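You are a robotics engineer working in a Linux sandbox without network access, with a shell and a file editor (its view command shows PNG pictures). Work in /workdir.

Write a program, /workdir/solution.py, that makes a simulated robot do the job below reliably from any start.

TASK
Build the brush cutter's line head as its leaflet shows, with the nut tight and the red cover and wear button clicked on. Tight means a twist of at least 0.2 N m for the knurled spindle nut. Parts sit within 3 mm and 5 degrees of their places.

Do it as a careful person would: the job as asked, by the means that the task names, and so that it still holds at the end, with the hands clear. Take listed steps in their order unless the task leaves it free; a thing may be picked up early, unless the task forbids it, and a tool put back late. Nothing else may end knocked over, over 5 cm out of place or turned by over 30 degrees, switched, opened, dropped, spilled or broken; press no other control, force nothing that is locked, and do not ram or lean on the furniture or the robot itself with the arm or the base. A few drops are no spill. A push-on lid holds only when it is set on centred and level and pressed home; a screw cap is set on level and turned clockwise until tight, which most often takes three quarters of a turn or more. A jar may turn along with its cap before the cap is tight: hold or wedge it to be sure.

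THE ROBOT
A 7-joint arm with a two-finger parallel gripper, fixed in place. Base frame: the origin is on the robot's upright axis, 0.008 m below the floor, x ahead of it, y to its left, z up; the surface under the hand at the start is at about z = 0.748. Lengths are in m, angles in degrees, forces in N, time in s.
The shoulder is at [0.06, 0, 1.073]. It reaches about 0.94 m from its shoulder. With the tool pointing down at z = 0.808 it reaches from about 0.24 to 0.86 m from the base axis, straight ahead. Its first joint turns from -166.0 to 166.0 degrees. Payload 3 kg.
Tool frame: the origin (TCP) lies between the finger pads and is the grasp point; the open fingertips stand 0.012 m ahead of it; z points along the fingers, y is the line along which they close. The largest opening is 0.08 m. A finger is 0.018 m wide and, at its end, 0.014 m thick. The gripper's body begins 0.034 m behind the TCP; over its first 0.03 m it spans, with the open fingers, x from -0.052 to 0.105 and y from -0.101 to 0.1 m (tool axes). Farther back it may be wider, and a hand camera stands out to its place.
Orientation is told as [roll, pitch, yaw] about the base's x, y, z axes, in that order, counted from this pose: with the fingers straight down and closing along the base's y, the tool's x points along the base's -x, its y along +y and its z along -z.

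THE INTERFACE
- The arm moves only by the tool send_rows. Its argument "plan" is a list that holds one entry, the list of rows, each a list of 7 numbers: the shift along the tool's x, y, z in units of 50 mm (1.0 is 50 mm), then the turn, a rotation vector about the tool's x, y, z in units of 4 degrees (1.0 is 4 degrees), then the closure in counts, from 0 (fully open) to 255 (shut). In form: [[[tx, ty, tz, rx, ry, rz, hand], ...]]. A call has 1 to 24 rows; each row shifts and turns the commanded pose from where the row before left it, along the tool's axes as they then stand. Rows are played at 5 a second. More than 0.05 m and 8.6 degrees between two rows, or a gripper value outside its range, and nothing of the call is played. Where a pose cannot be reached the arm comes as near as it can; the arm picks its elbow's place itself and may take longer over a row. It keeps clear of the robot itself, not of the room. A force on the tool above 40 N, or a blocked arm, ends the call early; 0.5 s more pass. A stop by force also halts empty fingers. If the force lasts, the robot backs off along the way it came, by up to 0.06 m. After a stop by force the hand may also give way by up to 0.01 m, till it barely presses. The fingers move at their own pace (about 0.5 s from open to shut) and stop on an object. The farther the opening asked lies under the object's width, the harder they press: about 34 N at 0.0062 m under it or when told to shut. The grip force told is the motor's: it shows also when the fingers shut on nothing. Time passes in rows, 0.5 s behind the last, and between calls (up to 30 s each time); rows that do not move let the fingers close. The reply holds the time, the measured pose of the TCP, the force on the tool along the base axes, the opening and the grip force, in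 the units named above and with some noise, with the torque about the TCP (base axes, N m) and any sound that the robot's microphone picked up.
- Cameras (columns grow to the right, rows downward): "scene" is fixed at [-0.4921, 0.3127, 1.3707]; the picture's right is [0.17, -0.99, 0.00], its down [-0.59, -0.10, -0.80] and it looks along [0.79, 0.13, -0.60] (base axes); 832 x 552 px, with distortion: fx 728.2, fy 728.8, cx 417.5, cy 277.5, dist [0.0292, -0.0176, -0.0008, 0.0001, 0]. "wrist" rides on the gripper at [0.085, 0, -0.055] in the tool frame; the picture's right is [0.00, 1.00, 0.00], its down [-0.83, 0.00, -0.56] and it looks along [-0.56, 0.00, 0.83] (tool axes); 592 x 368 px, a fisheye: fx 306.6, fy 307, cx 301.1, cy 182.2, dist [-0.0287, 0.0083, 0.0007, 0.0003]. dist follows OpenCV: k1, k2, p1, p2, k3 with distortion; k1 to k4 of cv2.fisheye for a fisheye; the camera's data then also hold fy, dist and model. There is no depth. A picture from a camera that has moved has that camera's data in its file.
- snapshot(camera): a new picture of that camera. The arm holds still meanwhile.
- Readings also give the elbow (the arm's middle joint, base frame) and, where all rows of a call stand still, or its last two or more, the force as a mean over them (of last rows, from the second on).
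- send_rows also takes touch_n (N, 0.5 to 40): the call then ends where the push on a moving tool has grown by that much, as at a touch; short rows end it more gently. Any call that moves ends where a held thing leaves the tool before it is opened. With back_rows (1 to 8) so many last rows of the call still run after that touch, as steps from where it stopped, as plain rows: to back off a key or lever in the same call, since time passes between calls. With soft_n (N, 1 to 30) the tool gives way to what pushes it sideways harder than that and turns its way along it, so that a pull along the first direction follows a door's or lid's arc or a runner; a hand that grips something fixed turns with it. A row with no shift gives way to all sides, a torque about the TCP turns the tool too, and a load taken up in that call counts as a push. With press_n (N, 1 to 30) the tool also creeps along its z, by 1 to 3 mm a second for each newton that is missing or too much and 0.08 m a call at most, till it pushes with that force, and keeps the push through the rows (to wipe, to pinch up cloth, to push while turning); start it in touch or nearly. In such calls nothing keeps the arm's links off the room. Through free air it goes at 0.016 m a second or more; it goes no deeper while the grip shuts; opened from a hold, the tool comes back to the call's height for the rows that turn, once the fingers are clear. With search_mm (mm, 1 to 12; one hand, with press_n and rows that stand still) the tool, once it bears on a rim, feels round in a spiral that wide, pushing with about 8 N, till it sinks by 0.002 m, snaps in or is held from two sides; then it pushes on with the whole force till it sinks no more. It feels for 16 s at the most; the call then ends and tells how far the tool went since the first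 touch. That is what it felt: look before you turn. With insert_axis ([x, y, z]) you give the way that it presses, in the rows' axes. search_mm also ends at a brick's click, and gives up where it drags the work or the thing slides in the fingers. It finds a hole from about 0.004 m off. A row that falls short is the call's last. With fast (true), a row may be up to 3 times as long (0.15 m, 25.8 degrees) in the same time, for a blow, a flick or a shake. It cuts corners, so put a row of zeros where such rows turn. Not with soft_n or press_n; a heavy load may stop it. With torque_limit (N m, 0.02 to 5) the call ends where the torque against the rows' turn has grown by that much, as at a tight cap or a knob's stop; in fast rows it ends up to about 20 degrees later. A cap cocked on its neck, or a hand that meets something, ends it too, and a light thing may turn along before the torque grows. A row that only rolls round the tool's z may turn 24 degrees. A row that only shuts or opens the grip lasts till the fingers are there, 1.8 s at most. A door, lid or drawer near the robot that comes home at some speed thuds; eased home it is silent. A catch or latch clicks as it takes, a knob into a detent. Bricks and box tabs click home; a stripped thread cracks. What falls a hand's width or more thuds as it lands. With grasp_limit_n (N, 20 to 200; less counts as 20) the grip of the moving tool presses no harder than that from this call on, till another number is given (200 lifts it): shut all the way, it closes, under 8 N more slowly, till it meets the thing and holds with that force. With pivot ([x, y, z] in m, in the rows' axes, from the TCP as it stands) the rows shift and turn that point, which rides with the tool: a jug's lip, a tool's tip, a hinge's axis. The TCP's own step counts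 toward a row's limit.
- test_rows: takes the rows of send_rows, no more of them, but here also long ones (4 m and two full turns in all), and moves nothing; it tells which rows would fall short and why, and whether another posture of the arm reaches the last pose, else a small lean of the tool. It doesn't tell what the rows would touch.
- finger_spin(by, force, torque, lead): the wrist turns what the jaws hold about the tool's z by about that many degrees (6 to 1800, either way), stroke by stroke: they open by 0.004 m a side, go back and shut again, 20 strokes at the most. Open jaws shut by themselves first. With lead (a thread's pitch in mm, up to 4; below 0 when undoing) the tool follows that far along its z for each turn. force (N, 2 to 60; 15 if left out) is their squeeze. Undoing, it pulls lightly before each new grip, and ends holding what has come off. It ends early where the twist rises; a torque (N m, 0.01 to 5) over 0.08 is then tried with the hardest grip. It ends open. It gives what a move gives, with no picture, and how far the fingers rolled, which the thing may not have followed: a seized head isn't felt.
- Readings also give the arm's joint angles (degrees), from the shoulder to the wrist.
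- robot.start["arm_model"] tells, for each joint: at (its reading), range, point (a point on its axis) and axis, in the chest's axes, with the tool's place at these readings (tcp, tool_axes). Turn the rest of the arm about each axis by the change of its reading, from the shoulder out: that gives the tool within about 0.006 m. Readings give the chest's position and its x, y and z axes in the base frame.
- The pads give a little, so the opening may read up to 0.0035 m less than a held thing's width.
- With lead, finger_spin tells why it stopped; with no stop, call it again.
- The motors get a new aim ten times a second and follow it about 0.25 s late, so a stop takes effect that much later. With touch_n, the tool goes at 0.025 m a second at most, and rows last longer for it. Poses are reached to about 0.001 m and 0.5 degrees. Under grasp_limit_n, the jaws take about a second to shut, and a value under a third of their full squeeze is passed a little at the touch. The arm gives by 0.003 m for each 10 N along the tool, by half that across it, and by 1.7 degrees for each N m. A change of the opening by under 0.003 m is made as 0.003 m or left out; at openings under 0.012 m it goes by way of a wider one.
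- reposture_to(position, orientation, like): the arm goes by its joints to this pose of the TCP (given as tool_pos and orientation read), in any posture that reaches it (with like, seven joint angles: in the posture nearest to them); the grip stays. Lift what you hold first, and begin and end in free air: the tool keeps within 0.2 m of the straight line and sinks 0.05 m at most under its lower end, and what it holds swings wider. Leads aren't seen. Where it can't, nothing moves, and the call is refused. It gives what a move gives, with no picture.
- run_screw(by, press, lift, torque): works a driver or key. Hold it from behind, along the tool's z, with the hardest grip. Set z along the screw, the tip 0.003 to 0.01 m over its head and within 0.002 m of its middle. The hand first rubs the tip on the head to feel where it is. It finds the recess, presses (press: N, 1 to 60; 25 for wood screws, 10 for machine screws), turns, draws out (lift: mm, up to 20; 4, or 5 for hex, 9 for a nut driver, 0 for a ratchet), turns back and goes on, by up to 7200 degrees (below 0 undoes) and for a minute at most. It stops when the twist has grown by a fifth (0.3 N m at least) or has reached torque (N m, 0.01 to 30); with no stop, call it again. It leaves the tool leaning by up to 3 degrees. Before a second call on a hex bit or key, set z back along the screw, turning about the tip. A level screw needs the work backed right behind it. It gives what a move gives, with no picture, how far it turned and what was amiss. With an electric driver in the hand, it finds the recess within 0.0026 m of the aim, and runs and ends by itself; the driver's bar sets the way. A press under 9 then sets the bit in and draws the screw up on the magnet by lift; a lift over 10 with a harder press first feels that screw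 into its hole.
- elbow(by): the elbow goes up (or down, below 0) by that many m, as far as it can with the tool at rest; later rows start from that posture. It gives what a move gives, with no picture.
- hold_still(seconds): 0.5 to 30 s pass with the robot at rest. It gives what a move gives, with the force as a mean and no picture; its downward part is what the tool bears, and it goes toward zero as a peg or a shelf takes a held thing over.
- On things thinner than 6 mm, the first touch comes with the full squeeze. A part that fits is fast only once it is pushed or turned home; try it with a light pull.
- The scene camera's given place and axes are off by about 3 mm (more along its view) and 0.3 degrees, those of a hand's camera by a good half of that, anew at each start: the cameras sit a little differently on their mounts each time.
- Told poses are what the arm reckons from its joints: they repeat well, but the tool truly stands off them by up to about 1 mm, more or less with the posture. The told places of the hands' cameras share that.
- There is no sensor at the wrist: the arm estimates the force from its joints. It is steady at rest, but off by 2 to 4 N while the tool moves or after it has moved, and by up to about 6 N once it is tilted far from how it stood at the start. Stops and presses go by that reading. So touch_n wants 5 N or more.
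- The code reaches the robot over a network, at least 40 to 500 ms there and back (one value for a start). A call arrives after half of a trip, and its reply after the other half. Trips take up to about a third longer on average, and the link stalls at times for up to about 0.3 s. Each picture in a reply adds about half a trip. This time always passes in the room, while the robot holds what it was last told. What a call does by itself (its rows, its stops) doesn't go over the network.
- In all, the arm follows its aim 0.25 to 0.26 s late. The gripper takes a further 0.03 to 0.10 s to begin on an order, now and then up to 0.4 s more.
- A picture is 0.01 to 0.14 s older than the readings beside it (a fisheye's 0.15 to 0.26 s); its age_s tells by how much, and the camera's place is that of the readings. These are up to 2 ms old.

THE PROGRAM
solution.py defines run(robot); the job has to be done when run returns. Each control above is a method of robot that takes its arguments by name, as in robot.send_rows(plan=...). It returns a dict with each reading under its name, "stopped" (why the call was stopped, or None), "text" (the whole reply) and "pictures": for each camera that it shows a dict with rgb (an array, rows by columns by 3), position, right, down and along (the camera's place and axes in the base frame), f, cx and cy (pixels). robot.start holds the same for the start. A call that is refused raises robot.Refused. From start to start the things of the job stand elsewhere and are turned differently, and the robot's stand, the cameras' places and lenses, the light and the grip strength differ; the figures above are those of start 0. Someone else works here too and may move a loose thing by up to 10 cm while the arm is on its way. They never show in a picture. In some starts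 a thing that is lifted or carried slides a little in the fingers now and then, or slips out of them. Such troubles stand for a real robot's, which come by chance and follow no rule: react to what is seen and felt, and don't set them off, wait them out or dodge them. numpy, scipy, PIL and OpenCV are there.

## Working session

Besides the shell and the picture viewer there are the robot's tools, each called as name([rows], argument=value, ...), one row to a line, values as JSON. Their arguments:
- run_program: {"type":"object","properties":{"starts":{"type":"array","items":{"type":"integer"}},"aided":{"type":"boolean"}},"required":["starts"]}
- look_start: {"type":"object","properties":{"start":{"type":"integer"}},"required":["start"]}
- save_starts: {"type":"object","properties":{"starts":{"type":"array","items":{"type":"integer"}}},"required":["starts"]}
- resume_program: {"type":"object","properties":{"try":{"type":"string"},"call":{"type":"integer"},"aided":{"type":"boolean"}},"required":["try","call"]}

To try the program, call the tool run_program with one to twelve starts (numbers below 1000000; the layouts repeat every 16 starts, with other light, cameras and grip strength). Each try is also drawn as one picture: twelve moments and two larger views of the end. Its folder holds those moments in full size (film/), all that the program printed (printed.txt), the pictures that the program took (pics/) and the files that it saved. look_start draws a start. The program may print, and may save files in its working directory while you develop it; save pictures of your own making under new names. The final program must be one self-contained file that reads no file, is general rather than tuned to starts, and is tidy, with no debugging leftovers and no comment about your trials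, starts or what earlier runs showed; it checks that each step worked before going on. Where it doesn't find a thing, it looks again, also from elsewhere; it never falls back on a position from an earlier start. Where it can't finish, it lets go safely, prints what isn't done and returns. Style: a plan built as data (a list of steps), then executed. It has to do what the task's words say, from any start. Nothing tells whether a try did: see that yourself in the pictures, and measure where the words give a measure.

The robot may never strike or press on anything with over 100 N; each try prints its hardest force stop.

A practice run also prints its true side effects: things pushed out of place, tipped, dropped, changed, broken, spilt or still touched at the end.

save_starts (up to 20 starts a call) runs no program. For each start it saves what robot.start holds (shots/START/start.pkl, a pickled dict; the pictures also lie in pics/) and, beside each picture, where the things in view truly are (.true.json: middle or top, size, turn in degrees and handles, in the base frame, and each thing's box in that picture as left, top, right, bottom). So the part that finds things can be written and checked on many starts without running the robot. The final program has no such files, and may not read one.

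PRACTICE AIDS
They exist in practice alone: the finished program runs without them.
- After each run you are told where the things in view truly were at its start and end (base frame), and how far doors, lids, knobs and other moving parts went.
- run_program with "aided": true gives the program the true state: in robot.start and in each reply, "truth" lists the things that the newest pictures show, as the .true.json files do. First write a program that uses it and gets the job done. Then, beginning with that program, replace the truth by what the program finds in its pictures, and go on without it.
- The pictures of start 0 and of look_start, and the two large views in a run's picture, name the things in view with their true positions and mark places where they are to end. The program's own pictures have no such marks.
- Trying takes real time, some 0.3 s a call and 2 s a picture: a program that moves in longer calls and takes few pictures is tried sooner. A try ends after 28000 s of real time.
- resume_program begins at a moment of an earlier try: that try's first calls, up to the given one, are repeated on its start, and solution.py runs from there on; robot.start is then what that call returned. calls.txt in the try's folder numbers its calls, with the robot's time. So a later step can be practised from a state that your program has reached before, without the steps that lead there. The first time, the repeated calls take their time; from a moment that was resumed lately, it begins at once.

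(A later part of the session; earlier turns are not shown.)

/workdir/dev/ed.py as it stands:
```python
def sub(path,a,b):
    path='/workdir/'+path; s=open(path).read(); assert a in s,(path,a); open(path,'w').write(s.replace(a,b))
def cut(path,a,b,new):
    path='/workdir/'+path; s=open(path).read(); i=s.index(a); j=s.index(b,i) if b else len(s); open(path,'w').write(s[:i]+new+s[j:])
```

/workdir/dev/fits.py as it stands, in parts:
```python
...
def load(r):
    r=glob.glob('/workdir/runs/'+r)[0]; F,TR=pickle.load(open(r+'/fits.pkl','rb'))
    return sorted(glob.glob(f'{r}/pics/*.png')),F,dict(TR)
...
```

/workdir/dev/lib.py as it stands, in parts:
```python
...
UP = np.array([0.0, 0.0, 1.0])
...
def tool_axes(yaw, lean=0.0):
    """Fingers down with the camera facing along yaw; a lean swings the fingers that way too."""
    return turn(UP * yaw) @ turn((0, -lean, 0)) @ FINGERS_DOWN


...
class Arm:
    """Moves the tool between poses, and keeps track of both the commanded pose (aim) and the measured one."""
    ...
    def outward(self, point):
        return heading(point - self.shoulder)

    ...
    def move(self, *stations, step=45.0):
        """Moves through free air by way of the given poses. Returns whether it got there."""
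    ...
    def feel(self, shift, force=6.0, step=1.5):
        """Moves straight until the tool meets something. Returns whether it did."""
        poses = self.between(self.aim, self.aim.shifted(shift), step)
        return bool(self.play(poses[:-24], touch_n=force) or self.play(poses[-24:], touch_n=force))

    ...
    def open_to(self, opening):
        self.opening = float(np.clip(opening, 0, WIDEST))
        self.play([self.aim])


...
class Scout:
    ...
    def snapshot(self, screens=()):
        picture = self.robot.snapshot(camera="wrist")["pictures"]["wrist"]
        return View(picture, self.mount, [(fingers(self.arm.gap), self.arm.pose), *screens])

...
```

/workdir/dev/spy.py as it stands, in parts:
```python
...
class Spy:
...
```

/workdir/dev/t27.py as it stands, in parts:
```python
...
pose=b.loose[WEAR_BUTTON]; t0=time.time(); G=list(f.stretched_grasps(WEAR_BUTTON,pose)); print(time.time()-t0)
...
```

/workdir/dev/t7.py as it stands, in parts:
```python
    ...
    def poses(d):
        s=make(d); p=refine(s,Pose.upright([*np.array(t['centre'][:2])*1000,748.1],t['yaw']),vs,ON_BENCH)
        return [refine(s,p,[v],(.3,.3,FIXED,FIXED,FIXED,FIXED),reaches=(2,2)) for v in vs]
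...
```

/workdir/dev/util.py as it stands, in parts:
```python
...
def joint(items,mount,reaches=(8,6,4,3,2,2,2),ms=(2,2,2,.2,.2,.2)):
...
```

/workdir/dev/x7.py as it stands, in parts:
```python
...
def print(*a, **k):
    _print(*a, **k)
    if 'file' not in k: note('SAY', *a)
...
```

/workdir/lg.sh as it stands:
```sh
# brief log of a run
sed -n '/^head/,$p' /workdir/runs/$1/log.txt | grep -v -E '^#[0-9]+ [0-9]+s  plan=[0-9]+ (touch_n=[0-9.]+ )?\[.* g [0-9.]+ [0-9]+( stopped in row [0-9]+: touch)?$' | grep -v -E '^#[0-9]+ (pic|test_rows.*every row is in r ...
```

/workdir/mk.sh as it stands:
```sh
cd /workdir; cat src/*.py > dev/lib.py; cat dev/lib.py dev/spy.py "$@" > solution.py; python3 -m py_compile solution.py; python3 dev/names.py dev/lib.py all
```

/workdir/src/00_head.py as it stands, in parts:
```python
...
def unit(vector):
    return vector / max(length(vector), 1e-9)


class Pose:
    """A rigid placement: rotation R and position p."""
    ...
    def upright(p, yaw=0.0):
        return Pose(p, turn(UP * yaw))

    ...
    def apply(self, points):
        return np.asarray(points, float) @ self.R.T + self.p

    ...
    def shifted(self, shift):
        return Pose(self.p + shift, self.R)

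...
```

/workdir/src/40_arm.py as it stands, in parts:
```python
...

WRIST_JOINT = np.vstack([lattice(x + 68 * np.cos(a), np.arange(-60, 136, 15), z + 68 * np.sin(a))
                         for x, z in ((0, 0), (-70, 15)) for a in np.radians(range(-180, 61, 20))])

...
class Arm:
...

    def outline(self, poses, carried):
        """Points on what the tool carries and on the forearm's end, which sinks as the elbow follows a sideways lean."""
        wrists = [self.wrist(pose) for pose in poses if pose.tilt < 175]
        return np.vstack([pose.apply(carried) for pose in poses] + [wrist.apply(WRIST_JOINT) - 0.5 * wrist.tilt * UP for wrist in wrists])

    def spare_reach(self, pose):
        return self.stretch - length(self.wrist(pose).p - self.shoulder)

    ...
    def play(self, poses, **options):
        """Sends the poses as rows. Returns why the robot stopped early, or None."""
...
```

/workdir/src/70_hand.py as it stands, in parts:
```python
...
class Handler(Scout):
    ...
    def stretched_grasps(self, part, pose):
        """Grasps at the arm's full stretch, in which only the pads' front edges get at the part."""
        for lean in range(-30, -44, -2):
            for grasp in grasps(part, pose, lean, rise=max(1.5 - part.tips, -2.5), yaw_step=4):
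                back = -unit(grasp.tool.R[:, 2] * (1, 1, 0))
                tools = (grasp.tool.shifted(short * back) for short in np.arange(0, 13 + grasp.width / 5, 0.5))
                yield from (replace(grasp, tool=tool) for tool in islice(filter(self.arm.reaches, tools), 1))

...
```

```bash
cd /workdir/dev && python3 - <<'E'
from ed import *
cut('src/40_arm.py','    def outline(self, poses, carried):','    def spare_reach','''    def wrist_points(self, pose):
        """Points round that joint. It may sink as the elbow follows a sideways lean; at full stretch it has no such play."""
        wrist = self.wrist(pose)
        return wrist.apply(WRIST_JOINT) - UP * min(0.5 * wrist.tilt, 2 * max(self.spare_reach(pose), 0) - 13)

    def outline(self, poses, carried):
        """Points on what the tool carries and on the forearm's end, with the tool in each of the poses."""
        return np.vstack([pose.apply(carried) for pose in poses] + [self.wrist_points(pose) for pose in poses if pose.tilt < 175])

''')
sub('src/40_arm.py','np.arange(-60, 136, 15)','np.arange(-60, 136, 13)')
sub('src/40_arm.py','range(-180, 61, 20)','range(-180, 61, 12)')
E
sh ../mk.sh dev/x7.py; python3 t27.py | grep -v 'cost inf'
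```

```text
unused local seat in press_home
30 [[0.384, 0.84, 0.757]]
110 [[0.384, 0.84, 0.757]]
126 [[0.384, 0.84, 0.754]]
158 [[0.384, 0.84, 0.755]]
222 [[0.384, 0.84, 0.755]]
[262.46 709.59 749.5 ] 4.5707331742302015
2.102142572402954
-32 tw 179 short 19.5 cost 92 hand 2.7 [-19.   -87.93 -50.  ] [ 25.12 104.09  48.78] knuckle 15.0 [-11.17 -14.27  91.49]
-34 tw 167 short 19.0 cost 73 hand 18.1 [-19.   -73.86 -50.  ] [ 34.69 117.33  47.31] knuckle 4.7 [-0.03 -9.76 84.79]
-34 tw 171 short 18.0 cost 73 hand 14.3 [-19.   -73.86 -50.  ] [ 35.71 111.4   47.31] knuckle 4.8 [-10.08  -5.28  83.79]
-34 tw 175 short 17.0 cost 68 hand 9.4 [-19.  -80.9 -50. ] [ 31.01 109.18  47.31] knuckle 6.9 [-8.15 -4.67 87.15]
-34 tw 179 short 17.0 cost 88 hand 3.4 [-19.   -87.93 -50.  ] [ 25.74 105.34  47.31] knuckle 9.9 [-6.39 -4.29 90.33]
-36 tw 163 short 18.0 cost 87 hand 17.8 [-52. -16. -46.] [60.83 66.98 23.15] knuckle 3.5 [ -0.79 -11.46  77.87]
-36 tw 167 short 16.5 cost 93 hand 17.0 [-19.   -73.86 -70.  ] [ 28.27 109.27  61.96] knuckle 3.0 [-8.38  3.69 83.17]
-36 tw 171 short 15.5 cost 81 hand 15.7 [-19.   -73.86 -50.  ] [ 36.53 112.6   45.78] knuckle 4.2 [-9.56 -7.58 76.7 ]
-36 tw 175 short 15.0 cost 93 hand 10.3 [-19.  -80.9 -50. ] [ 31.5  110.    45.78] knuckle 3.0 [-8.44 -7.07 79.36]
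-36 tw 179 short 14.5 cost 87 hand 4.8 [-19.   -87.93 -50.  ] [ 26.39 106.64  45.78] knuckle 3.6 [-6.99 -5.87 83.86]
-38 tw 179 short 12.5 cost 97 hand 5.8 [-19.   -87.93 -50.  ] [ 26.84 107.54  44.2 ] knuckle 2.9 [-7.69 -7.7  76.94]
```

run_program(starts=[110], aided=true)

```text
start 110: the program ran to its end; ended at 916 s after 490 calls; force stops 0; side effects: none; picture: runs/033_start110/film.png
truly, at the start (base frame, m): grass cup middle [0.313, 0.611, 0.756], turned 76.0 degrees; drive plate middle [0.067, 0.78, 0.756], turned 105.0 degrees; spool housing middle [0.061, 0.635, 0.768], turned -175.0 degrees; line eyelet middle [0.044, 0.547, 0.759], turned -53.0 degrees; line eyelet middle [0.405, 0.723, 0.759], turned -50.0 degrees; bump spring middle [0.184, 0.536, 0.76], turned 98.0 degrees; wound line spool middle [0.41, 0.647, 0.769], turned -77.0 degrees; bump knob middle [0.399, 0.506, 0.764], turned 24.0 degrees; knurled spindle nut middle [0.151, 0.746, 0.761], turned 114.0 degrees; spool cover middle [0.562, 0.668, 0.76], turned 40.0 degrees; wear button middle [0.384, 0.84, 0.757], turned -176.0 degrees
truly, at the end (base frame, m): spool housing middle [0.264, 0.709, 0.833], turned -175.0 degrees; line eyelet middle [0.308, 0.713, 0.84], turned 5.0 degrees; bump knob middle [0.264, 0.71, 0.861], turned 36.0 degrees; spool cover middle [0.264, 0.709, 0.855], turned 54.0 degrees; wear button middle [0.388, 0.853, 0.757], turned 52.0 degrees; line head leaflet middle [0.304, 0.984, 0.882], turned 6.0 degrees
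Trying to keep the wear button in reach: the fingers did not get hold of it.
Trying to keep the wear button in reach: the fingers cannot get at it.
Trying to keep the wear button in reach: the fingers cannot get at it.
Trying to fit the wear button: the fingers cannot get at it.
Trying to fit the wear button: the fingers cannot get at it.
Trying to fit the wear button: the fingers cannot get at it.
Trying to fit the wear button: the fingers cannot get at it.
Trying to fit the wear button: the fingers cannot get at it.
Trying to fit the wear button: the fingers cannot get at it.
Trying to fit the wear button: the fingers cannot get at it.
Not done: fit the wear button, take the hand clear.
```

```bash
cd /workdir && python3 dev/sum.py 033; grep -A12 'TAKE wear button' runs/033_start110/log.txt | cut -c1-220; grep -c leant runs/033_start110/log.txt
```

```text
110: cup pla p2 eye/l12 cov/l12 but/l-32 !the fingers did not ge! but/l-34 S U:but[134. 134. 7.] tilt 0 pic 52 !the fingers cannot get! !the fingers cannot get! hou nut T0.35 eye eye spr spo kno cov !the fingers cannot get! !the fingers cannot get! !the fingers cannot get! !the fingers cannot get! !the fingers cannot get! !the fingers cannot get! !the fingers cannot get!
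TAKE wear button [130. 120.  -0.] tilt 0 lean -32 twist 175 w 33 cost 65
#146 304s  plan=24 [365.0, 727.2, 850.9] [-8.5, 29.2, -132.4] F [2.7, 0.1, 1.6] Tz 0.26 g 48.7 0
#147 306s  plan=7 [375.3, 821.9, 820.2] [-0.1, 32.2, -115.6] F [1.8, 1.5, 1.3] Tz 0.19 g 48.7 0
#148 pic 48
#149 307s  plan=2 [376.3, 822.7, 785.4] [0.0, 31.7, -116.1] F [2.3, 1.4, 0.7] Tz 0.2 g 48.7 0
#150 309s  plan=7 touch_n=8 [376.1, 822.0, 767.5] [-0.1, 31.8, -116.1] F [2.3, 1.2, 2.1] Tz 0.07 g 48.7 0
#151 311s  plan=1 [376.1, 822.0, 767.5] [0.0, 31.8, -116.1] F [1.8, -0.2, 2.2] Tz 0.08 g 0.0 29
SAY Trying to keep the wear button in reach: the fingers did not get hold of it.
#152 312s  plan=1 [376.1, 822.0, 767.5] [0.0, 31.8, -116.1] F [1.8, -0.2, 2.2] Tz 0.08 g 6.0 0
#153 313s  plan=4 [376.4, 820.8, 811.9] [0.0, 31.8, -116.1] F [1.9, -1.3, 2.3] Tz 0.17 g 6.0 0
#154 test_rows every row is in reach
TAKE wear button [130. 121.  -0.] tilt 0 lean -34 twist 175 w 33 cost 127
#155 322s  plan=4 [377.4, 824.5, 821.5] [-0.1, 33.9, -115.8] F [0.9, -0.2, 1.9] Tz 0.09 g 49.0 0
#156 pic 49
SEARCH wear button
#157 329s  plan=24 [316.8, 799.6, 901.0] [-9.5, -13.6, 81.8] F [2.2, -0.1, 1.4] Tz 0.04 g 49.0 0
#158 331s  plan=9 [297.5, 792.3, 901.4] [0.1, -11.7, 29.1] F [0.8, -0.7, 0.2] Tz 0.06 g 49.0 0
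#159 pic 50
#160 336s  plan=14 [417.3, 745.8, 901.9] [-0.1, -12.0, 109.0] F [0.4, -1.0, 1.3] Tz -0.05 g 49.0 0
#161 pic 51
#162 340s  plan=9 [349.2, 747.4, 901.0] [-0.2, -12.3, 69.0] F [2.5, 0.4, 2.3] Tz 0.03 g 49.0 0
#163 pic 52
  UNKNOWN wear button [134. 134.   7.] tilt 0 pic 52
#164 348s  plan=7 [366.6, 814.9, 819.8] [0.2, -23.9, 58.9] F [1.1, -1.8, 2.2] Tz 0.12 g 49.0 0
0
```

```bash
cd /workdir/dev && python3 - <<'E'
import pickle,numpy as np
m=pickle.load(open('/workdir/shots/110/start.pkl','rb'))['arm_model']
m={k:np.array(v).tolist() for k,v in m.items()}
open('x12.py','w').write('MODEL=%r\n'%m+'''
def run(robot):
    s=Spy(robot); s.start=dict(robot.start,arm_model=MODEL); a=Arm(s); a.opening=49
    pose=Pose.upright((384.3,840.0,749.8)); out=a.outward(pose.p)
    def where():
        s.snapshot(camera='wrist'); return [(t['centre'],t['tilt']) for t in s.truth if t['name']=='wear button']
    def tool(lean,tw,short,tips=1.5):
        r=np.radians(-lean); t=Pose(pose.p+UP*(tips+12*np.cos(r)+9*np.sin(r)),tool_axes(out+tw,lean)); return t.shifted(-short*unit(t.R[:,2]*(1,1,0)))
    for lean,tw,short in ((-34,175,17),(-36,175,15),(-38,176,13),(-40,176,11),(-42,176,10)):
        t=tool(lean,tw,short); a.move(t.shifted(20*UP)); a.feel(-20*UP,force=8,step=2); print(lean,a.pose.p-t.p,'leant' in a.reply['text'],a.reply['joint angles']); hit='leant' in a.reply['text']
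        if lean==-38: s.snapshot(camera='scene')
        a.move(t.shifted(20*UP))
        if hit: break
    for lean,tw,short in ((-36,175,15),(-34,175,17)):
        t=tool(lean,tw,short); a.move(t.shifted(20*UP)); a.feel(-20*UP,force=8,step=2); a.open_to(0); print(lean,a.gap,where())
        a.move(t.shifted(20*UP),step=10); print(a.gap,where()); a.feel(-20*UP,force=8,step=2); a.open_to(49); print(where()); a.move(t.shifted(20*UP))
''')
E
sh ../mk.sh dev/x12.py
```

```text
unused local seat in press_home
```

resume_program(try="033_start110", call=147, aided=true)

```text
start 110: the program ran to its end; ended at 352 s after 36 calls; force stops 0; side effects: none; picture: runs/034_start110/film.png
truly, at the start (base frame, m): grass cup middle [0.313, 0.611, 0.756], turned 76.0 degrees; drive plate middle [0.067, 0.78, 0.756], turned 105.0 degrees; spool housing middle [0.061, 0.635, 0.768], turned -175.0 degrees; line eyelet middle [0.044, 0.547, 0.759], turned -53.0 degrees; line eyelet middle [0.405, 0.723, 0.759], turned -50.0 degrees; bump spring middle [0.184, 0.536, 0.76], turned 98.0 degrees; wound line spool middle [0.41, 0.647, 0.769], turned -77.0 degrees; bump knob middle [0.399, 0.506, 0.764], turned 24.0 degrees; knurled spindle nut middle [0.151, 0.746, 0.761], turned 114.0 degrees; spool cover middle [0.562, 0.668, 0.76], turned 40.0 degrees; wear button middle [0.384, 0.84, 0.757], turned -176.0 degrees
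truly, at the end (base frame, m): grass cup middle [0.264, 0.71, 0.806], turned 79.0 degrees; drive plate middle [0.264, 0.71, 0.809], turned -174.0 degrees; spool housing middle [0.061, 0.635, 0.768], turned -175.0 degrees; line eyelet middle [0.044, 0.547, 0.759], turned -53.0 degrees; line eyelet middle [0.336, 0.555, 0.759], turned -92.0 degrees; bump spring middle [0.272, 0.532, 0.76], turned 101.0 degrees; wound line spool middle [0.41, 0.647, 0.769], turned -77.0 degrees; bump knob middle [0.399, 0.506, 0.764], turned 24.0 degrees; spool cover middle [0.175, 0.562, 0.76], turned 60.0 degrees; wear button middle [0.385, 0.841, 0.757], turned -177.0 degrees; line head leaflet middle [0.304, 0.984, 0.882], turned 6.0 degrees; cylinder head middle [0.687, 0.753, 0.764], turned 5.0 degrees; base gasket middle [0.682, 0.622, 0.766], turned 5.0 degrees
-34 [ 0.08 -0.64 -0.18] False [66.7, 88.9, 7.3, 29.0, -16.3, 28.9, -167.1]
-36 [-0.4   0.07  0.1 ] False [68.1, 88.8, 2.8, 30.1, -11.4, 25.7, -167.8]
-38 [-0.08 -0.03 -0.8 ] False [67.5, 89.2, 3.9, 30.7, -12.4, 22.6, -168.8]
-40 [-0.23 -0.24 -0.58] False [67.5, 89.9, 3.6, 30.4, -13.3, 20.2, -167.9]
-42 [0.14 0.45 2.56] True [67.4, 90.3, 3.7, 30.2, -13.9, 17.9, -167.2]
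-36 32.2 [([0.384, 0.84, 0.757], 0)]
32.2 [([0.384, 0.841, 0.778], 0)]
[([0.384, 0.84, 0.757], 0)]
-34 30.700000000000003 [([0.384, 0.841, 0.757], 0)]
30.700000000000003 [([0.384, 0.841, 0.777], 0)]
[([0.385, 0.841, 0.757], 0)]
```

```bash
cd /workdir/dev && rm -rf ../runs/034* && python3 - <<'E'
from ed import *
sub('src/40_arm.py','2 * max(self.spare_reach(pose), 0) - 13','4 * max(self.spare_reach(pose), 0) - 23')
sub('src/70_hand.py','13 + grasp.width / 5','10 + grasp.width / 5')
E
sh ../mk.sh dev/x7.py; python3 t27.py | grep -v 'cost inf' | tail -n +8
```

```text
unused local seat in press_home
-36 tw 167 short 16.5 cost 70 hand 17.0 [-19.   -73.86 -70.  ] [ 28.27 109.27  61.96] knuckle 6.2 [-10.85  -7.69  83.7 ]
-36 tw 171 short 15.5 cost 70 hand 15.7 [-19.   -73.86 -50.  ] [ 36.53 112.6   45.78] knuckle 6.4 [-9.56 -7.58 85.18]
-36 tw 175 short 15.0 cost 68 hand 10.3 [-19.  -80.9 -50. ] [ 31.5  110.    45.78] knuckle 7.7 [-8.44 -7.07 87.5 ]
-36 tw 179 short 14.5 cost 75 hand 4.8 [-19.   -87.93 -50.  ] [ 26.39 106.64  45.78] knuckle 12.1 [-6.99 -5.87 92.44]
-38 tw 163 short 16.0 cost 94 hand 15.9 [-52. -16. -46.] [62.06 68.32 20.73] knuckle 3.0 [-9.51  1.31 82.98]
-38 tw 167 short 14.5 cost 96 hand 15.4 [-19.   -73.86 -70.  ] [ 28.55 109.62  59.96] knuckle 3.4 [-7.47  0.83 83.77]
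-38 tw 171 short 13.5 cost 79 hand 14.0 [-19.   -73.86 -70.  ] [ 30.11 103.29  59.96] knuckle 5.3 [-5.93  0.95 85.66]
-38 tw 175 short 13.0 cost 80 hand 11.3 [-19.  -80.9 -50. ] [ 32.01 110.86  44.2 ] knuckle 4.6 [-8.52 -9.33 80.12]
-38 tw 179 short 12.5 cost 75 hand 5.8 [-19.   -87.93 -50.  ] [ 26.84 107.54  44.2 ] knuckle 5.9 [-7.69 -7.7  85.5 ]
-40 tw 179 short 11.0 cost 79 hand 6.4 [-19.   -87.93 -50.  ] [ 27.09 108.04  42.56] knuckle 5.0 [-8.48 -9.79 77.85]
-42 tw 183 short 9.5 cost 110 hand 2.1 [-19.   -94.97 -50.  ] [ 21.94 104.05  40.88] knuckle 4.8 [-9.24 -8.83 78.57]
```

run_program(starts=[110,126,101,104,108,109,111,112], aided=true)

```text
start 110: the program ran to its end; ended at 2122 s after 1050 calls; force stops 0; side effects: none; picture: runs/035_start110/film.png
truly, at the start (base frame, m): grass cup middle [0.313, 0.611, 0.756], turned 76.0 degrees; drive plate middle [0.067, 0.78, 0.756], turned 105.0 degrees; spool housing middle [0.061, 0.635, 0.768], turned -175.0 degrees; line eyelet middle [0.044, 0.547, 0.759], turned -53.0 degrees; line eyelet middle [0.405, 0.723, 0.759], turned -50.0 degrees; bump spring middle [0.184, 0.536, 0.76], turned 98.0 degrees; wound line spool middle [0.41, 0.647, 0.769], turned -77.0 degrees; bump knob middle [0.399, 0.506, 0.764], turned 24.0 degrees; knurled spindle nut middle [0.151, 0.746, 0.761], turned 114.0 degrees; spool cover middle [0.562, 0.668, 0.76], turned 40.0 degrees; wear button middle [0.384, 0.84, 0.757], turned -176.0 degrees
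truly, at the end (base frame, m): spool housing middle [0.264, 0.71, 0.833], turned -175.0 degrees; line eyelet middle [0.308, 0.714, 0.84], turned 5.0 degrees; bump knob middle [0.264, 0.71, 0.861], turned 38.0 degrees; spool cover middle [0.264, 0.71, 0.855], turned 64.0 degrees; wear button middle [0.393, 0.863, 0.757], turned -102.0 degrees; base gasket middle [0.682, 0.622, 0.766], turned 5.0 degrees; copper head gasket middle [0.772, 0.629, 0.765], turned 5.0 degrees; cylinder head middle [0.687, 0.753, 0.764], turned 5.0 degrees; cylinder barrel middle [0.792, 0.758, 0.774], turned 5.0 degrees; yellow nut driver middle [0.954, 0.613, 0.765], turned 5.0 degrees
Trying to keep the wear button in reach: the fingers did not get hold of it.
Trying to keep the wear button in reach: it is nowhere to be seen.
Trying to keep the wear button in reach: it is nowhere to be seen.
Trying to fit the wear button: it is nowhere to be seen.
Trying to fit the wear button: it is nowhere to be seen.
Trying to fit the wear button: it is nowhere to be seen.
Trying to fit the wear button: it is nowhere to be seen.
Trying to fit the wear button: it is nowhere to be seen.
Trying to fit the wear button: it is nowhere to be seen.
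Trying to fit the wear button: it is nowhere to be seen.
Not done: fit the wear button, take the hand clear.

start 126: the program ran to its end; ended at 1319 s after 571 calls; force stops 0; side effects: none; picture: runs/035_start126/film.png
truly, at the start (base frame, m): grass cup middle [0.313, 0.611, 0.753], turned 76.0 degrees; drive plate middle [0.067, 0.78, 0.753], turned 105.0 degrees; spool housing middle [0.061, 0.635, 0.765], turned -175.0 degrees; line eyelet middle [0.044, 0.547, 0.756], turned -53.0 degrees; line eyelet middle [0.405, 0.723, 0.756], turned -50.0 degrees; bump spring middle [0.184, 0.536, 0.757], turned 98.0 degrees; wound line spool middle [0.41, 0.647, 0.766], turned -77.0 degrees; bump knob middle [0.399, 0.506, 0.761], turned 24.0 degrees; knurled spindle nut middle [0.151, 0.746, 0.758], turned 114.0 degrees; spool cover middle [0.562, 0.668, 0.757], turned 40.0 degrees; wear button middle [0.384, 0.84, 0.754], turned -176.0 degrees
truly, at the end (base frame, m): spool housing middle [0.264, 0.709, 0.83], turned -175.0 degrees; line eyelet middle [0.308, 0.713, 0.837], turned 5.0 degrees; bump knob middle [0.264, 0.71, 0.858], turned 38.0 degrees; spool cover middle [0.264, 0.709, 0.852], turned 64.0 degrees; wear button middle [0.395, 0.861, 0.754], turned 178.0 degrees; line head leaflet middle [0.304, 0.984, 0.879], turned 6.0 degrees; cylinder head middle [0.687, 0.753, 0.761], turned 5.0 degrees; base gasket middle [0.682, 0.622, 0.763], turned 5.0 degrees; cylinder barrel middle [0.792, 0.758, 0.771], turned 5.0 degrees
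Trying to keep the wear button in reach: the fingers did not get hold of it.
Trying to keep the wear button in reach: the fingers cannot get at it.
Trying to keep the wear button in reach: the fingers cannot get at it.
Trying to fit the wear button: the fingers cannot get at it.
Trying to fit the wear button: the fingers cannot get at it.
Trying to fit the wear button: the fingers cannot get at it.
Trying to fit the wear button: the fingers cannot get at it.
Trying to fit the wear button: the fingers cannot get at it.
Trying to fit the wear button: the fingers cannot get at it.
Trying to fit the wear button: the fingers cannot get at it.
Not done: fit the wear button, take the hand clear.

start 101: the program ran to its end; ended at 833 s after 539 calls; force stops 0; side effects: none; picture: runs/035_start101/film.png
truly, at the start (base frame, m): grass cup middle [0.341, 0.344, 0.744], turned 157.0 degrees; drive plate middle [0.501, 0.57, 0.744], turned 41.0 degrees; spool housing middle [0.432, 0.403, 0.756], turned -137.0 degrees; line eyelet middle [0.68, 0.121, 0.747], turned 82.0 degrees; line eyelet middle [0.517, 0.195, 0.747], turned 62.0 degrees; bump spring middle [0.633, -0.025, 0.748], turned 108.0 degrees; wound line spool middle [0.596, 0.148, 0.757], turned -146.0 degrees; bump knob middle [0.443, 0.152, 0.752], turned 146.0 degrees; knurled spindle nut middle [0.455, 0.291, 0.749], turned -145.0 degrees; spool cover middle [0.719, 0.021, 0.748], turned -151.0 degrees; wear button middle [0.662, 0.205, 0.745], turned 73.0 degrees
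truly, at the end (base frame, m): spool housing middle [0.561, 0.252, 0.821], turned 134.0 degrees; line eyelet middle [0.592, 0.22, 0.829], turned 134.0 degrees; line eyelet middle [0.53, 0.283, 0.829], turned -46.0 degrees; bump knob middle [0.561, 0.252, 0.849], turned 150.0 degrees; spool cover middle [0.561, 0.252, 0.843], turned -127.0 degrees; wear button middle [0.561, 0.252, 0.864], turned -24.0 degrees; line head leaflet middle [0.751, 0.449, 0.871], turned -52.0 degrees
truly, parts that move: door lever turns from 0 (shut) to 40 (open) degrees: -0 at the start, -0 to -0 on the way, -0 at the end
Trying to fit the drive plate: it does not go down on its seat.
The line head is built.

start 104: the program ran to its end; ended at 704 s after 388 calls; force stops 0; side effects: none; picture: runs/035_start104/film.png
truly, at the start (base frame, m): grass cup middle [0.096, 0.552, 0.743], turned -94.0 degrees; drive plate middle [0.007, 0.37, 0.743], turned 83.0 degrees; spool housing middle [0.12, 0.428, 0.755], turned -5.0 degrees; line eyelet middle [0.344, 0.658, 0.746], turned 19.0 degrees; line eyelet middle [0.016, 0.629, 0.746], turned 66.0 degrees; bump spring middle [0.412, 0.6, 0.747], turned 53.0 degrees; wound line spool middle [0.513, 0.353, 0.756], turned -54.0 degrees; bump knob middle [0.202, 0.58, 0.751], turned 86.0 degrees; knurled spindle nut middle [0.478, 0.569, 0.748], turned -117.0 degrees; spool cover middle [0.353, 0.386, 0.747], turned -170.0 degrees; wear button middle [0.472, 0.452, 0.744], turned 95.0 degrees
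truly, at the end (base frame, m): spool housing middle [0.305, 0.52, 0.82], turned -4.0 degrees; line eyelet middle [0.261, 0.523, 0.827], turned -5.0 degrees; line eyelet middle [0.349, 0.517, 0.827], turned -4.0 degrees; bump knob middle [0.306, 0.52, 0.847], turned 142.0 degrees; spool cover middle [0.305, 0.52, 0.842], turned -165.0 degrees; wear button middle [0.306, 0.52, 0.863], turned 110.0 degrees; line head leaflet middle [0.357, 0.797, 0.869], turned -10.0 degrees
The line head is built.

start 108: the program ran to its end; ended at 624 s after 256 calls; force stops 0; side effects: none; picture: runs/035_start108/film.png
truly, at the start (base frame, m): grass cup middle [0.642, 0.193, 0.745], turned -175.0 degrees; drive plate middle [0.622, 0.463, 0.745], turned 57.0 degrees; spool housing middle [0.43, 0.491, 0.757], turned -35.0 degrees; line eyelet middle [0.401, 0.356, 0.748], turned 152.0 degrees; line eyelet middle [0.292, 0.382, 0.748], turned -53.0 degrees; bump spring middle [0.559, 0.085, 0.749], turned -128.0 degrees; wound line spool middle [0.49, 0.36, 0.758], turned -67.0 degrees; bump knob middle [0.469, 0.227, 0.753], turned 125.0 degrees; knurled spindle nut middle [0.591, 0.603, 0.75], turned 23.0 degrees; spool cover middle [0.762, 0.112, 0.749], turned 112.0 degrees; wear button middle [0.685, -0.014, 0.746], turned 122.0 degrees
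truly, at the end (base frame, m): grass cup middle [0.613, 0.313, 0.795], turned 167.0 degrees; spool housing middle [0.613, 0.312, 0.822], turned -47.0 degrees; line eyelet middle [0.401, 0.356, 0.748], turned 152.0 degrees; line eyelet middle [0.292, 0.382, 0.748], turned -53.0 degrees; bump spring middle [0.559, 0.085, 0.749], turned -128.0 degrees; wound line spool middle [0.49, 0.36, 0.758], turned -67.0 degrees; bump knob middle [0.469, 0.227, 0.753], turned 125.0 degrees; knurled spindle nut middle [0.643, 0.683, 0.75], turned 27.0 degrees; wear button middle [0.685, -0.014, 0.746], turned 122.0 degrees
Trying to keep the spindle nut in reach: the fingers cannot get at it.
Trying to keep the spindle nut in reach: the fingers cannot get at it.
Trying to keep the spindle nut in reach: the fingers cannot get at it.
Trying to fit the spindle nut: the fingers cannot get at it.
Trying to fit the spindle nut: the fingers cannot get at it.
Trying to fit the spindle nut: the fingers cannot get at it.
Trying to fit the spindle nut: the fingers cannot get at it.
Trying to fit the spindle nut: the fingers cannot get at it.
Trying to fit the spindle nut: the fingers cannot get at it.
Trying to fit the spindle nut: the fingers cannot get at it.
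Not done: fit the spindle nut, check the housing under the tight nut, fit the first eyelet, fit the second eyelet, fit the bump spring, fit the line spool, fit the bump knob, fit the spool cover, fit the wear button, take the hand clear.

start 109: the program ran to its end; ended at 701 s after 416 calls; force stops 1, the hardest at 40 N; side effects: none; picture: runs/035_start109/film.png
truly, at the start (base frame, m): grass cup middle [0.074, 0.468, 0.754], turned -60.0 degrees; drive plate middle [-0.047, 0.427, 0.754], turned -156.0 degrees; spool housing middle [0.259, 0.442, 0.766], turned 175.0 degrees; line eyelet middle [-0.071, 0.658, 0.757], turned -172.0 degrees; line eyelet middle [-0.005, 0.507, 0.757], turned 16.0 degrees; bump spring middle [0.529, 0.543, 0.758], turned -18.0 degrees; wound line spool middle [0.476, 0.445, 0.767], turned -87.0 degrees; bump knob middle [0.071, 0.633, 0.762], turned 139.0 degrees; knurled spindle nut middle [0.367, 0.505, 0.759], turned 157.0 degrees; spool cover middle [0.395, 0.655, 0.758], turned 70.0 degrees; wear button middle [0.114, 0.544, 0.755], turned -10.0 degrees
truly, at the end (base frame, m): spool housing middle [0.227, 0.585, 0.831], turned -180.0 degrees; line eyelet middle [0.183, 0.585, 0.839], turned -180.0 degrees; bump knob middle [0.227, 0.585, 0.859], turned 108.0 degrees; spool cover middle [0.227, 0.585, 0.853], turned 79.0 degrees; wear button middle [0.227, 0.585, 0.874], turned -1.0 degrees; line head leaflet middle [0.173, 0.839, 0.881], turned 1.0 degrees
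The line head is built.

start 111: the program ran to its end; ended at 2374 s after 1224 calls; force stops 1, the hardest at 40 N; side effects: none; picture: runs/035_start111/film.png
truly, at the start (base frame, m): grass cup middle [0.563, 0.302, 0.751], turned -138.0 degrees; drive plate middle [0.487, 0.279, 0.751], turned 126.0 degrees; spool housing middle [0.514, 0.468, 0.763], turned -20.0 degrees; line eyelet middle [0.615, 0.169, 0.755], turned 53.0 degrees; line eyelet middle [0.563, 0.605, 0.755], turned -68.0 degrees; bump spring middle [0.799, 0.151, 0.756], turned -29.0 degrees; wound line spool middle [0.764, 0.253, 0.764], turned 44.0 degrees; bump knob middle [0.462, 0.356, 0.759], turned -122.0 degrees; knurled spindle nut middle [0.329, 0.428, 0.756], turned -21.0 degrees; spool cover middle [0.738, 0.057, 0.755], turned 60.0 degrees; wear button middle [0.593, 0.395, 0.753], turned -72.0 degrees
truly, at the end (base frame, m): spool housing middle [0.654, 0.34, 0.828], turned -48.0 degrees; line eyelet middle [0.624, 0.373, 0.836], turned 132.0 degrees; bump knob middle [0.655, 0.34, 0.856], turned -131.0 degrees; spool cover middle [0.654, 0.34, 0.85], turned 95.0 degrees; wear button middle [0.659, 0.344, 0.877], turned 76.0 degrees; line head leaflet middle [0.827, 0.496, 0.878], turned -39.0 degrees
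Trying to keep the wear button in reach: it slipped out of the fingers.
Trying to fit the wear button: it could not be taken the right way.
Trying to fit the wear button: it could not be taken the right way.
Trying to fit the wear button: it does not click.
Trying to fit the wear button: it does not click.
Trying to fit the wear button: it does not click.
Trying to fit the wear button: it does not click.
Trying to fit the wear button: it does not click.
Not done: fit the wear button, take the hand clear.

start 112: the program ran to its end; ended at 815 s after 490 calls; force stops 0; side effects: none; picture: runs/035_start112/film.png
truly, at the start (base frame, m): grass cup middle [0.238, 0.379, 0.738], turned 17.0 degrees; drive plate middle [-0.03, 0.656, 0.738], turned 68.0 degrees; spool housing middle [0.02, 0.451, 0.75], turned 132.0 degrees; line eyelet middle [0.388, 0.59, 0.741], turned 94.0 degrees; line eyelet middle [0.095, 0.751, 0.741], turned -101.0 degrees; bump spring middle [0.432, 0.425, 0.742], turned -51.0 degrees; wound line spool middle [0.355, 0.468, 0.751], turned -177.0 degrees; bump knob middle [0.53, 0.341, 0.746], turned 105.0 degrees; knurled spindle nut middle [0.146, 0.406, 0.743], turned -153.0 degrees; spool cover middle [0.499, 0.515, 0.742], turned -31.0 degrees; wear button middle [0.098, 0.597, 0.739], turned -59.0 degrees; line head leaflet middle [0.344, 0.768, 0.864], turned -5.0 degrees
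truly, at the end (base frame, m): spool housing middle [0.241, 0.51, 0.815], turned 173.0 degrees; line eyelet middle [0.196, 0.516, 0.822], turned 173.0 degrees; line eyelet middle [0.285, 0.505, 0.822], turned -7.0 degrees; bump knob middle [0.241, 0.511, 0.842], turned 138.0 degrees; spool cover middle [0.241, 0.51, 0.837], turned -8.0 degrees; wear button middle [0.241, 0.511, 0.858], turned -76.0 degrees; line head leaflet middle [0.344, 0.768, 0.864], turned -5.0 degrees
Trying to fit the spindle nut: it slipped out of the fingers.
Trying to fit the spindle nut: it slipped out of the fingers.
The line head is built.
```

```bash
cd /workdir; python3 dev/sum.py 035 | cut -c1-900; grep -c leant runs/035*/log.txt; for s in 110 126; do grep -m1 -A7 'TAKE wear button' runs/035_start$s/log.txt | cut -c1-200; done
```

```text
101: cup pla slid1.7 !it does not go down on! p70 pla pla eye/l12 hou nut slid3.6 T0.40 eye p2 eye spr slid1.9 spo kno cov but
104: cup pla eye hou nut T0.41 eye p2 eye spr slid1.3 spo kno cov but
108: cup pla nut/l12 S U:nut[-252. 273. 11.] tilt 0 pic 37 !the fingers cannot get! !the fingers cannot get! !the fingers cannot get! hou !the fingers cannot get! !the fingers cannot get! !the fingers cannot get! !the fingers cannot get! !the fingers cannot get! !the fingers cannot get! !the fingers cannot get!
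109: cup pla hou S U:hou[ 116. -169. 18.] tilt 0 pic 37 hou FORCE#107 nut T0.16 T0.27 eye eye p3 spr spo kno cov but
110: cup pla eye/l12 cov/l12 but/l-36 !the fingers did not ge! but/l-36 S U:but[140. 143. 7.] tilt 0 pic 40 !it is nowhere to be se! S U:but[140. 143. 7.] tilt 0 pic 87 !it is nowhere to be se! hou nut T0.53 p4 eye p2 eye p2 spr p4 spo p2 kno cov S U:but[140. 143. 7.] tilt 0 pic 150 !it is nowhere to be se! S U:but[140. 143. 7.] tilt 0 pic 171 !it is nowhere to be se! S U:but[140. 143. 7.] tilt 0 pic 226 !it is nowhere to be se! S U:but[140. 143. 7.] tilt 0 pic 247 !it is nowhere to be se! S U:but[140. 143. 7.] tilt 0 pic 304 !it is nowhere to be se! S U:but[140. 143. 7.] tilt 0 pic 325 !it is nowhere to be se! S U:but[140. 143. 7.] tilt 0 pic 380 !it is nowhere to be se!
111: cup pla but/l12 !it slipped out of the! S U:but[-139. -64. 8.] tilt 180 pic 36 hou nut T0.36 eye slid2.1 eye p2 spr spo kno cov slid5.2 but/t180/l33 but/t90/l33 S U:but[-146. -84. 8.] tilt 180 pic 86 but/t180/l33 but/t90/l33 S U:but[-156. -109. 8.] tilt 180 pic 94 but/t180/l33 but/t90/l33 S U:but[-141. -126. 8.] tilt 180 pic 102 but/t180/l33 but/t90/l33 !it could not be taken! S U:but[-127. -144. 8.] tilt 180 pic 110 but/t180/l33 but/t90/l33 S U:but[-101. -160. 8.] tilt 180 pic 118 but/t180/l33 but/t90/l33 S U:but[ -75. -179. 8.] tilt 180 pic 126 but/t180/l33 but/t90/l33 S U:but[ -57. -177. 8.] tilt 180 pic 134 but/t180/l33 but/t90/l33 !it could not be taken! but FORCE#680 !it does not click.! p39 but/l-12 but !it does not click.! p52 but !it does not click.! but but !it does not click.! p22 but but !it does not click.!
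112: cup pla slid5.0 eye eye/l38 hou nut !it slipped out of the! S U:nut[-124. -112. 10.] tilt 180 pic 45 nut/t180/l33 nut/t90/l33 nut !it slipped out of the! nut slid3.5 T0.38 p7 eye eye p2 spr spo kno cov but
126: cup pla p2 eye/l12 cov/l12 but/l-36 !the fingers did not ge! but/l-38 S U:but[142. 141. 8.] tilt 0 pic 38 !the fingers cannot get! !the fingers cannot get! hou nut T0.33 p3 eye eye spr slid-1.3 p4 spo kno cov !the fingers cannot get! !the fingers cannot get! S U:but[142. 141. 8.] tilt 0 pic 125 !the fingers cannot get! !the fingers cannot get! !the fingers cannot get! !the fingers cannot get! !the fingers cannot get!
runs/035_start101/log.txt:0
runs/035_start104/log.txt:0
runs/035_start108/log.txt:0
runs/035_start109/log.txt:0
runs/035_start110/log.txt:0
runs/035_start111/log.txt:0
runs/035_start112/log.txt:0
runs/035_start126/log.txt:0
TAKE wear button [130. 120.  -0.] tilt 0 lean -36 twist 175 w 33 cost 65
#120 246s  plan=24 [404.3, 778.2, 852.0] [-19.7, 25.4, -156.2] F [0.5, 0.2, 0.2] Tz 0.14 g 48.7 0
#121 248s  plan=8 [378.7, 826.2, 822.2] [0.0, 35.9, -116.2] F [2.0, 1.3, 3.1] Tz 0.16 g 48.7 0
#122 pic 36
#123 249s  plan=2 [378.9, 827.9, 785.7] [-0.1, 35.9, -116.2] F [-0.3, 0.3, 1.2] Tz 0.18 g 48.7 0
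#124 252s  plan=7 touch_n=8 [377.4, 826.9, 767.6] [-0.1, 36.2, -116.1] F [1.6, -0.2, 2.7] Tz 0.19 g 48.7 0
#125 253s  plan=1 [377.8, 826.9, 767.5] [-0.1, 36.3, -116.1] F [2.3, 1.4, 2.2] Tz 0.19 g 0.0 30
SAY Trying to keep the wear button in reach: the fingers did not get hold of it.
TAKE wear button [130. 120.  -0.] tilt 0 lean -36 twist 175 w 33 cost 67
#118 288s  plan=24 [404.9, 778.3, 847.2] [-19.2, 25.5, -156.1] F [0.1, -0.4, -0.5] Tz -0.08 g 48.7 0
#119 291s  plan=8 [379.3, 825.4, 816.6] [0.0, 36.0, -116.1] F [-1.6, 0.0, -0.1] Tz -0.26 g 48.7 0
#120 pic 34
#121 293s  plan=2 [377.7, 826.2, 782.2] [0.0, 36.0, -116.1] F [0.3, -0.5, 0.6] Tz 0.05 g 48.7 0
#122 296s  plan=7 touch_n=8 [376.5, 825.3, 763.1] [0.0, 36.0, -116.0] F [-0.4, -0.4, 0.2] Tz 0.03 g 48.7 0
#123 297s  plan=1 [376.5, 825.3, 763.2] [0.0, 36.0, -116.1] F [0.1, -0.2, 0.1] Tz 0.0 g 0.0 23
SAY Trying to keep the wear button in reach: the fingers did not get hold of it.
```

```bash
cd /workdir && sh lg.sh 035_start111 | grep -v '^#' | grep -v '^  over' | grep -A2 -E 'button' | cut -c1-160 | head -110
```

```text
TAKE wear button [-81.  -8.  -0.] tilt 0 lean 12 twist -87 w 33 cost 26
  bias 33 0.70 [-0.46  0.23 -0.    0.   -0.15 -0.  ] true [-0.  -0.4 -0.2] 0
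SAY Trying to keep the wear button in reach: it slipped out of the fingers.
SEARCH wear button
  UNKNOWN wear button [-139.  -64.    8.] tilt 180 pic 36
EXAMINE wear button 38 [-139.  -65.    8.] 0.64 tilt 180
TAKE spool housing [-188.  -17.   -0.] tilt 0 lean 0 twist -24 w 4 cost 9
  bias 40 0.79 [-0.44  0.46 -0.04 -0.    0.19  0.  ] true [-0.5 -0.3  0.3] 0
--
TAKE wear button [-138.  -65.   15.] tilt 180 lean 33 twist 2 w 34 cost 33
  bias 82 0.69 [ 0.24 -0.03 -0.4   0.    0.12 -0.  ] true [-0.7 -0.6  0.2] 180
TAKE wear button [-163.  -53.   17.] tilt 90 lean 33 twist 20 w 34 cost 35
SEARCH wear button
  UNKNOWN wear button [-146.  -84.    8.] tilt 180 pic 86
EXAMINE wear button 88 [-145.  -84.    8.] 0.61 tilt 180
TAKE wear button [-146.  -84.   15.] tilt 180 lean 33 twist -4 w 34 cost 33
  bias 90 0.66 [-0.35  0.19  0.22  0.   -0.06 -0.  ] true [-0.3 -0.4 -0.1] 180
TAKE wear button [-162.  -73.   17.] tilt 90 lean 33 twist 14 w 34 cost 34
SEARCH wear button
  UNKNOWN wear button [-156. -109.    8.] tilt 180 pic 94
EXAMINE wear button 96 [-155. -108.    8.] 0.63 tilt 180
TAKE wear button [-156. -108.   15.] tilt 180 lean 33 twist 4 w 34 cost 33
  bias 98 0.69 [-0.39 -0.31  0.22 -0.    0.05  0.  ] true [-0.5 -0.1  0.1] 180
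TAKE wear button [-163.  -93.   17.] tilt 90 lean 33 twist 24 w 34 cost 35
SEARCH wear button
  UNKNOWN wear button [-141. -126.    8.] tilt 180 pic 102
EXAMINE wear button 104 [-141. -126.    8.] 0.64 tilt 180
TAKE wear button [-142. -126.   15.] tilt 180 lean 33 twist 3 w 34 cost 33
  bias 106 0.65 [ 0.21  0.08 -0.08  0.    0.13 -0.  ] true [ 0.  -0.1 -0.3] 180
TAKE wear button [-143. -113.   17.] tilt 90 lean 33 twist 23 w 34 cost 35
SAY Trying to fit the wear button: it could not be taken the right way.
SEARCH wear button
  UNKNOWN wear button [-127. -144.    8.] tilt 180 pic 110
EXAMINE wear button 112 [-126. -144.    8.] 0.64 tilt 180
TAKE wear button [-126. -144.   15.] tilt 180 lean 33 twist 20 w 34 cost 35
  bias 114 0.62 [-0.5  -0.13  0.21  0.    0.08 -0.  ] true [-0.2 -0.1 -0.1] 180
TAKE wear button [-124. -134.   17.] tilt 90 lean 33 twist 41 w 34 cost 37
SEARCH wear button
  UNKNOWN wear button [-101. -160.    8.] tilt 180 pic 118
EXAMINE wear button 120 [-100. -161.    8.] 0.64 tilt 180
TAKE wear button [-101. -161.   15.] tilt 180 lean 33 twist 29 w 34 cost 36
  bias 122 0.57 [-0.53  0.34  0.34 -0.    0.02  0.  ] true [-0.4  0.4  0. ] 180
TAKE wear button [-105. -154.   17.] tilt 90 lean 33 twist 50 w 34 cost 38
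SEARCH wear button
  UNKNOWN wear button [ -75. -179.    8.] tilt 180 pic 126
EXAMINE wear button 128 [ -75. -180.    8.] 0.65 tilt 180
TAKE wear button [ -75. -180.   15.] tilt 180 lean 33 twist 33 w 34 cost 36
  bias 130 0.56 [ 0.01  0.17 -0.06 -0.   -0.13  0.  ] true [-0.2 -0.5 -0.1] 180
TAKE wear button [ -85. -155.   17.] tilt 90 lean 33 twist 53 w 34 cost 38
SEARCH wear button
  UNKNOWN wear button [ -57. -177.    8.] tilt 180 pic 134
EXAMINE wear button 136 [ -56. -177.    8.] 0.68 tilt 180
TAKE wear button [ -57. -178.   15.] tilt 180 lean 33 twist 28 w 34 cost 36
  bias 138 0.66 [ 0.39 -0.04 -0.11 -0.    0.19  0.  ] true [-0.5 -0.3  0.1] 180
TAKE wear button [ -66. -156.   17.] tilt 90 lean 33 twist 68 w 34 cost 40
SAY Trying to fit the wear button: it could not be taken the right way.
TAKE wear button [ -39. -181.   -0.] tilt 0 lean 0 twist 1 w 33 cost 0
  bias 147 0.42 [-0.36  0.81  0.51  0.   -0.02  0.  ] true [-2.5  0.4 -0.2] 180
  slip 148 0.42 [-0.24 -1.    0.62  0.   -0.06  0.  ] true [-2.4 -1.   0.4] 180
SAY Trying to fit the wear button: it does not click.
INSPECT wear button 0.56 [0.92 4.62 4.1 ] -0.0 true (array([0.8, 5.4, 5.2]), 180)
TAKE wear button [  1.   5. 123.] tilt 0 lean -12 twist 3 w 33 cost 61
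  bias 152 0.66 [-0.69  0.21  0.81 -0.    0.1  -0.  ] true [-0.9 -0.3 -1.3] 180
TAKE wear button [ 120. -120.    0.] tilt 0 lean 0 twist -3 w 33 cost 0
  bias 154 0.48 [-0.43  0.26  1.23 -0.   -0.02 -0.  ] true [-1.8  0.3 -0.2] 180
  slip 155 0.44 [-0.17 -0.45  0.35  0.   -0.    0.  ] true [-2.4 -0.1 -0.1] 180
SAY Trying to fit the wear button: it does not click.
EXAMINE wear button 163 [401.  -2.   7.] 0.25 tilt 180
EXAMINE wear button 165 [400.  20.   8.] 0.17 tilt 180
EXAMINE wear button 167 [-338. -125.    8.] -0.06 tilt 0
EXAMINE wear button 169 [438.  23.   7.] 0.20 tilt 90
EXAMINE wear button 171 [ 208. -245.    8.] -0.05 tilt 90
EXAMINE wear button 173 [-338.  -66.    8.] 0.10 tilt 0
EXAMINE wear button 181 [401.  -3.   7.] 0.25 tilt 180
EXAMINE wear button 183 [401.  20.   8.] 0.17 tilt 180
EXAMINE wear button 185 [-338. -125.    8.] 0.08 tilt 0
EXAMINE wear button 187 [ 208. -245.    8.] -0.04 tilt 90
EXAMINE wear button 189 [  77. -245.    8.] 0.09 tilt 180
EXAMINE wear button 191 [-338.  -40.    7.] 0.17 tilt 90
INSPECT wear button 0.73 [-0.34  1.71  2.64] -0.1 true (array([0.2, 1.8, 5.2]), 180)
TAKE wear button [ -0.   2. 122.] tilt 0 lean 0 twist 3 w 33 cost inf
  bias 195 0.70 [-0.49 -0.04  0.26 -0.    0.11  0.  ] true [ 0.1 -0.8 -2.6] 180
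SAY Trying to fit the wear button: it does not click.
INSPECT wear button 0.72 [-0.14  2.78  2.65] -0.1 true (array([0.2, 3.3, 5.2]), 180)
TAKE wear button [ -0.   3. 122.] tilt 0 lean 0 twist 3 w 33 cost 28
  bias 199 0.67 [-0.6  -0.25  0.41 -0.    0.03 -0.  ] true [ 0.  -0.4 -2.5] 180
TAKE wear button [ 120. -120.    0.] tilt 0 lean 0 twist -3 w 33 cost 0
  bias 201 0.51 [-0.43  0.4   1.33  0.   -0.04  0.  ] true [-2.1 -0.1 -0.2] 180
  slip 202 0.46 [-0.18 -0.39  0.71 -0.   -0.02 -0.  ] true [-2.  -0.  -0.4] 180
SAY Trying to fit the wear button: it does not click.
EXAMINE wear button 210 [402.  -2.   7.] 0.24 tilt 180
EXAMINE wear button 212 [400.  19.   8.] 0.15 tilt 0
EXAMINE wear button 214 [ 209. -245.    8.] -0.02 tilt 90
EXAMINE wear button 216 [-339. -125.    8.] 0.07 tilt 0
EXAMINE wear button 218 [-338.  -66.    8.] 0.17 tilt 90
EXAMINE wear button 220 [  76. -244.    8.] 0.09 tilt 180
EXAMINE wear button 228 [400.  19.   8.] 0.18 tilt 180
EXAMINE wear button 230 [401.  -1.   7.] 0.25 tilt 180
EXAMINE wear button 232 [-339. -125.    8.] -0.05 tilt 180
EXAMINE wear button 234 [439.  24.   7.] 0.22 tilt 90
EXAMINE wear button 236 [ 209. -245.    8.] -0.01 tilt 90
EXAMINE wear button 238 [-338.  -40.    7.] 0.16 tilt 90
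INSPECT wear button 0.72 [-0.94  3.41  2.61] -0.1 true (array([-0.5,  3.9,  5.2]), 180)
TAKE wear button [ -1.   3. 122.] tilt 0 lean 0 twist 3 w 33 cost 29
  bias 242 0.69 [-0.39  0.39  0.54 -0.    0.1   0.  ] true [ 0.4  0.1 -2.6] 180
TAKE wear button [-160.  -60.    0.] tilt 0 lean 0 twist -1 w 33 cost 0
  bias 244 0.50 [-0.51  0.05  1.16  0.   -0.03  0.  ] true [-2.2 -0.5 -0.2] 180
  slip 245 0.41 [-0.09 -0.22  0.08 -0.   -0.01 -0.  ] true [-1.6 -0.2  0.4] 180
SAY Trying to fit the wear button: it does not click.
SAY Not done: fit the wear button, take the hand clear.
```

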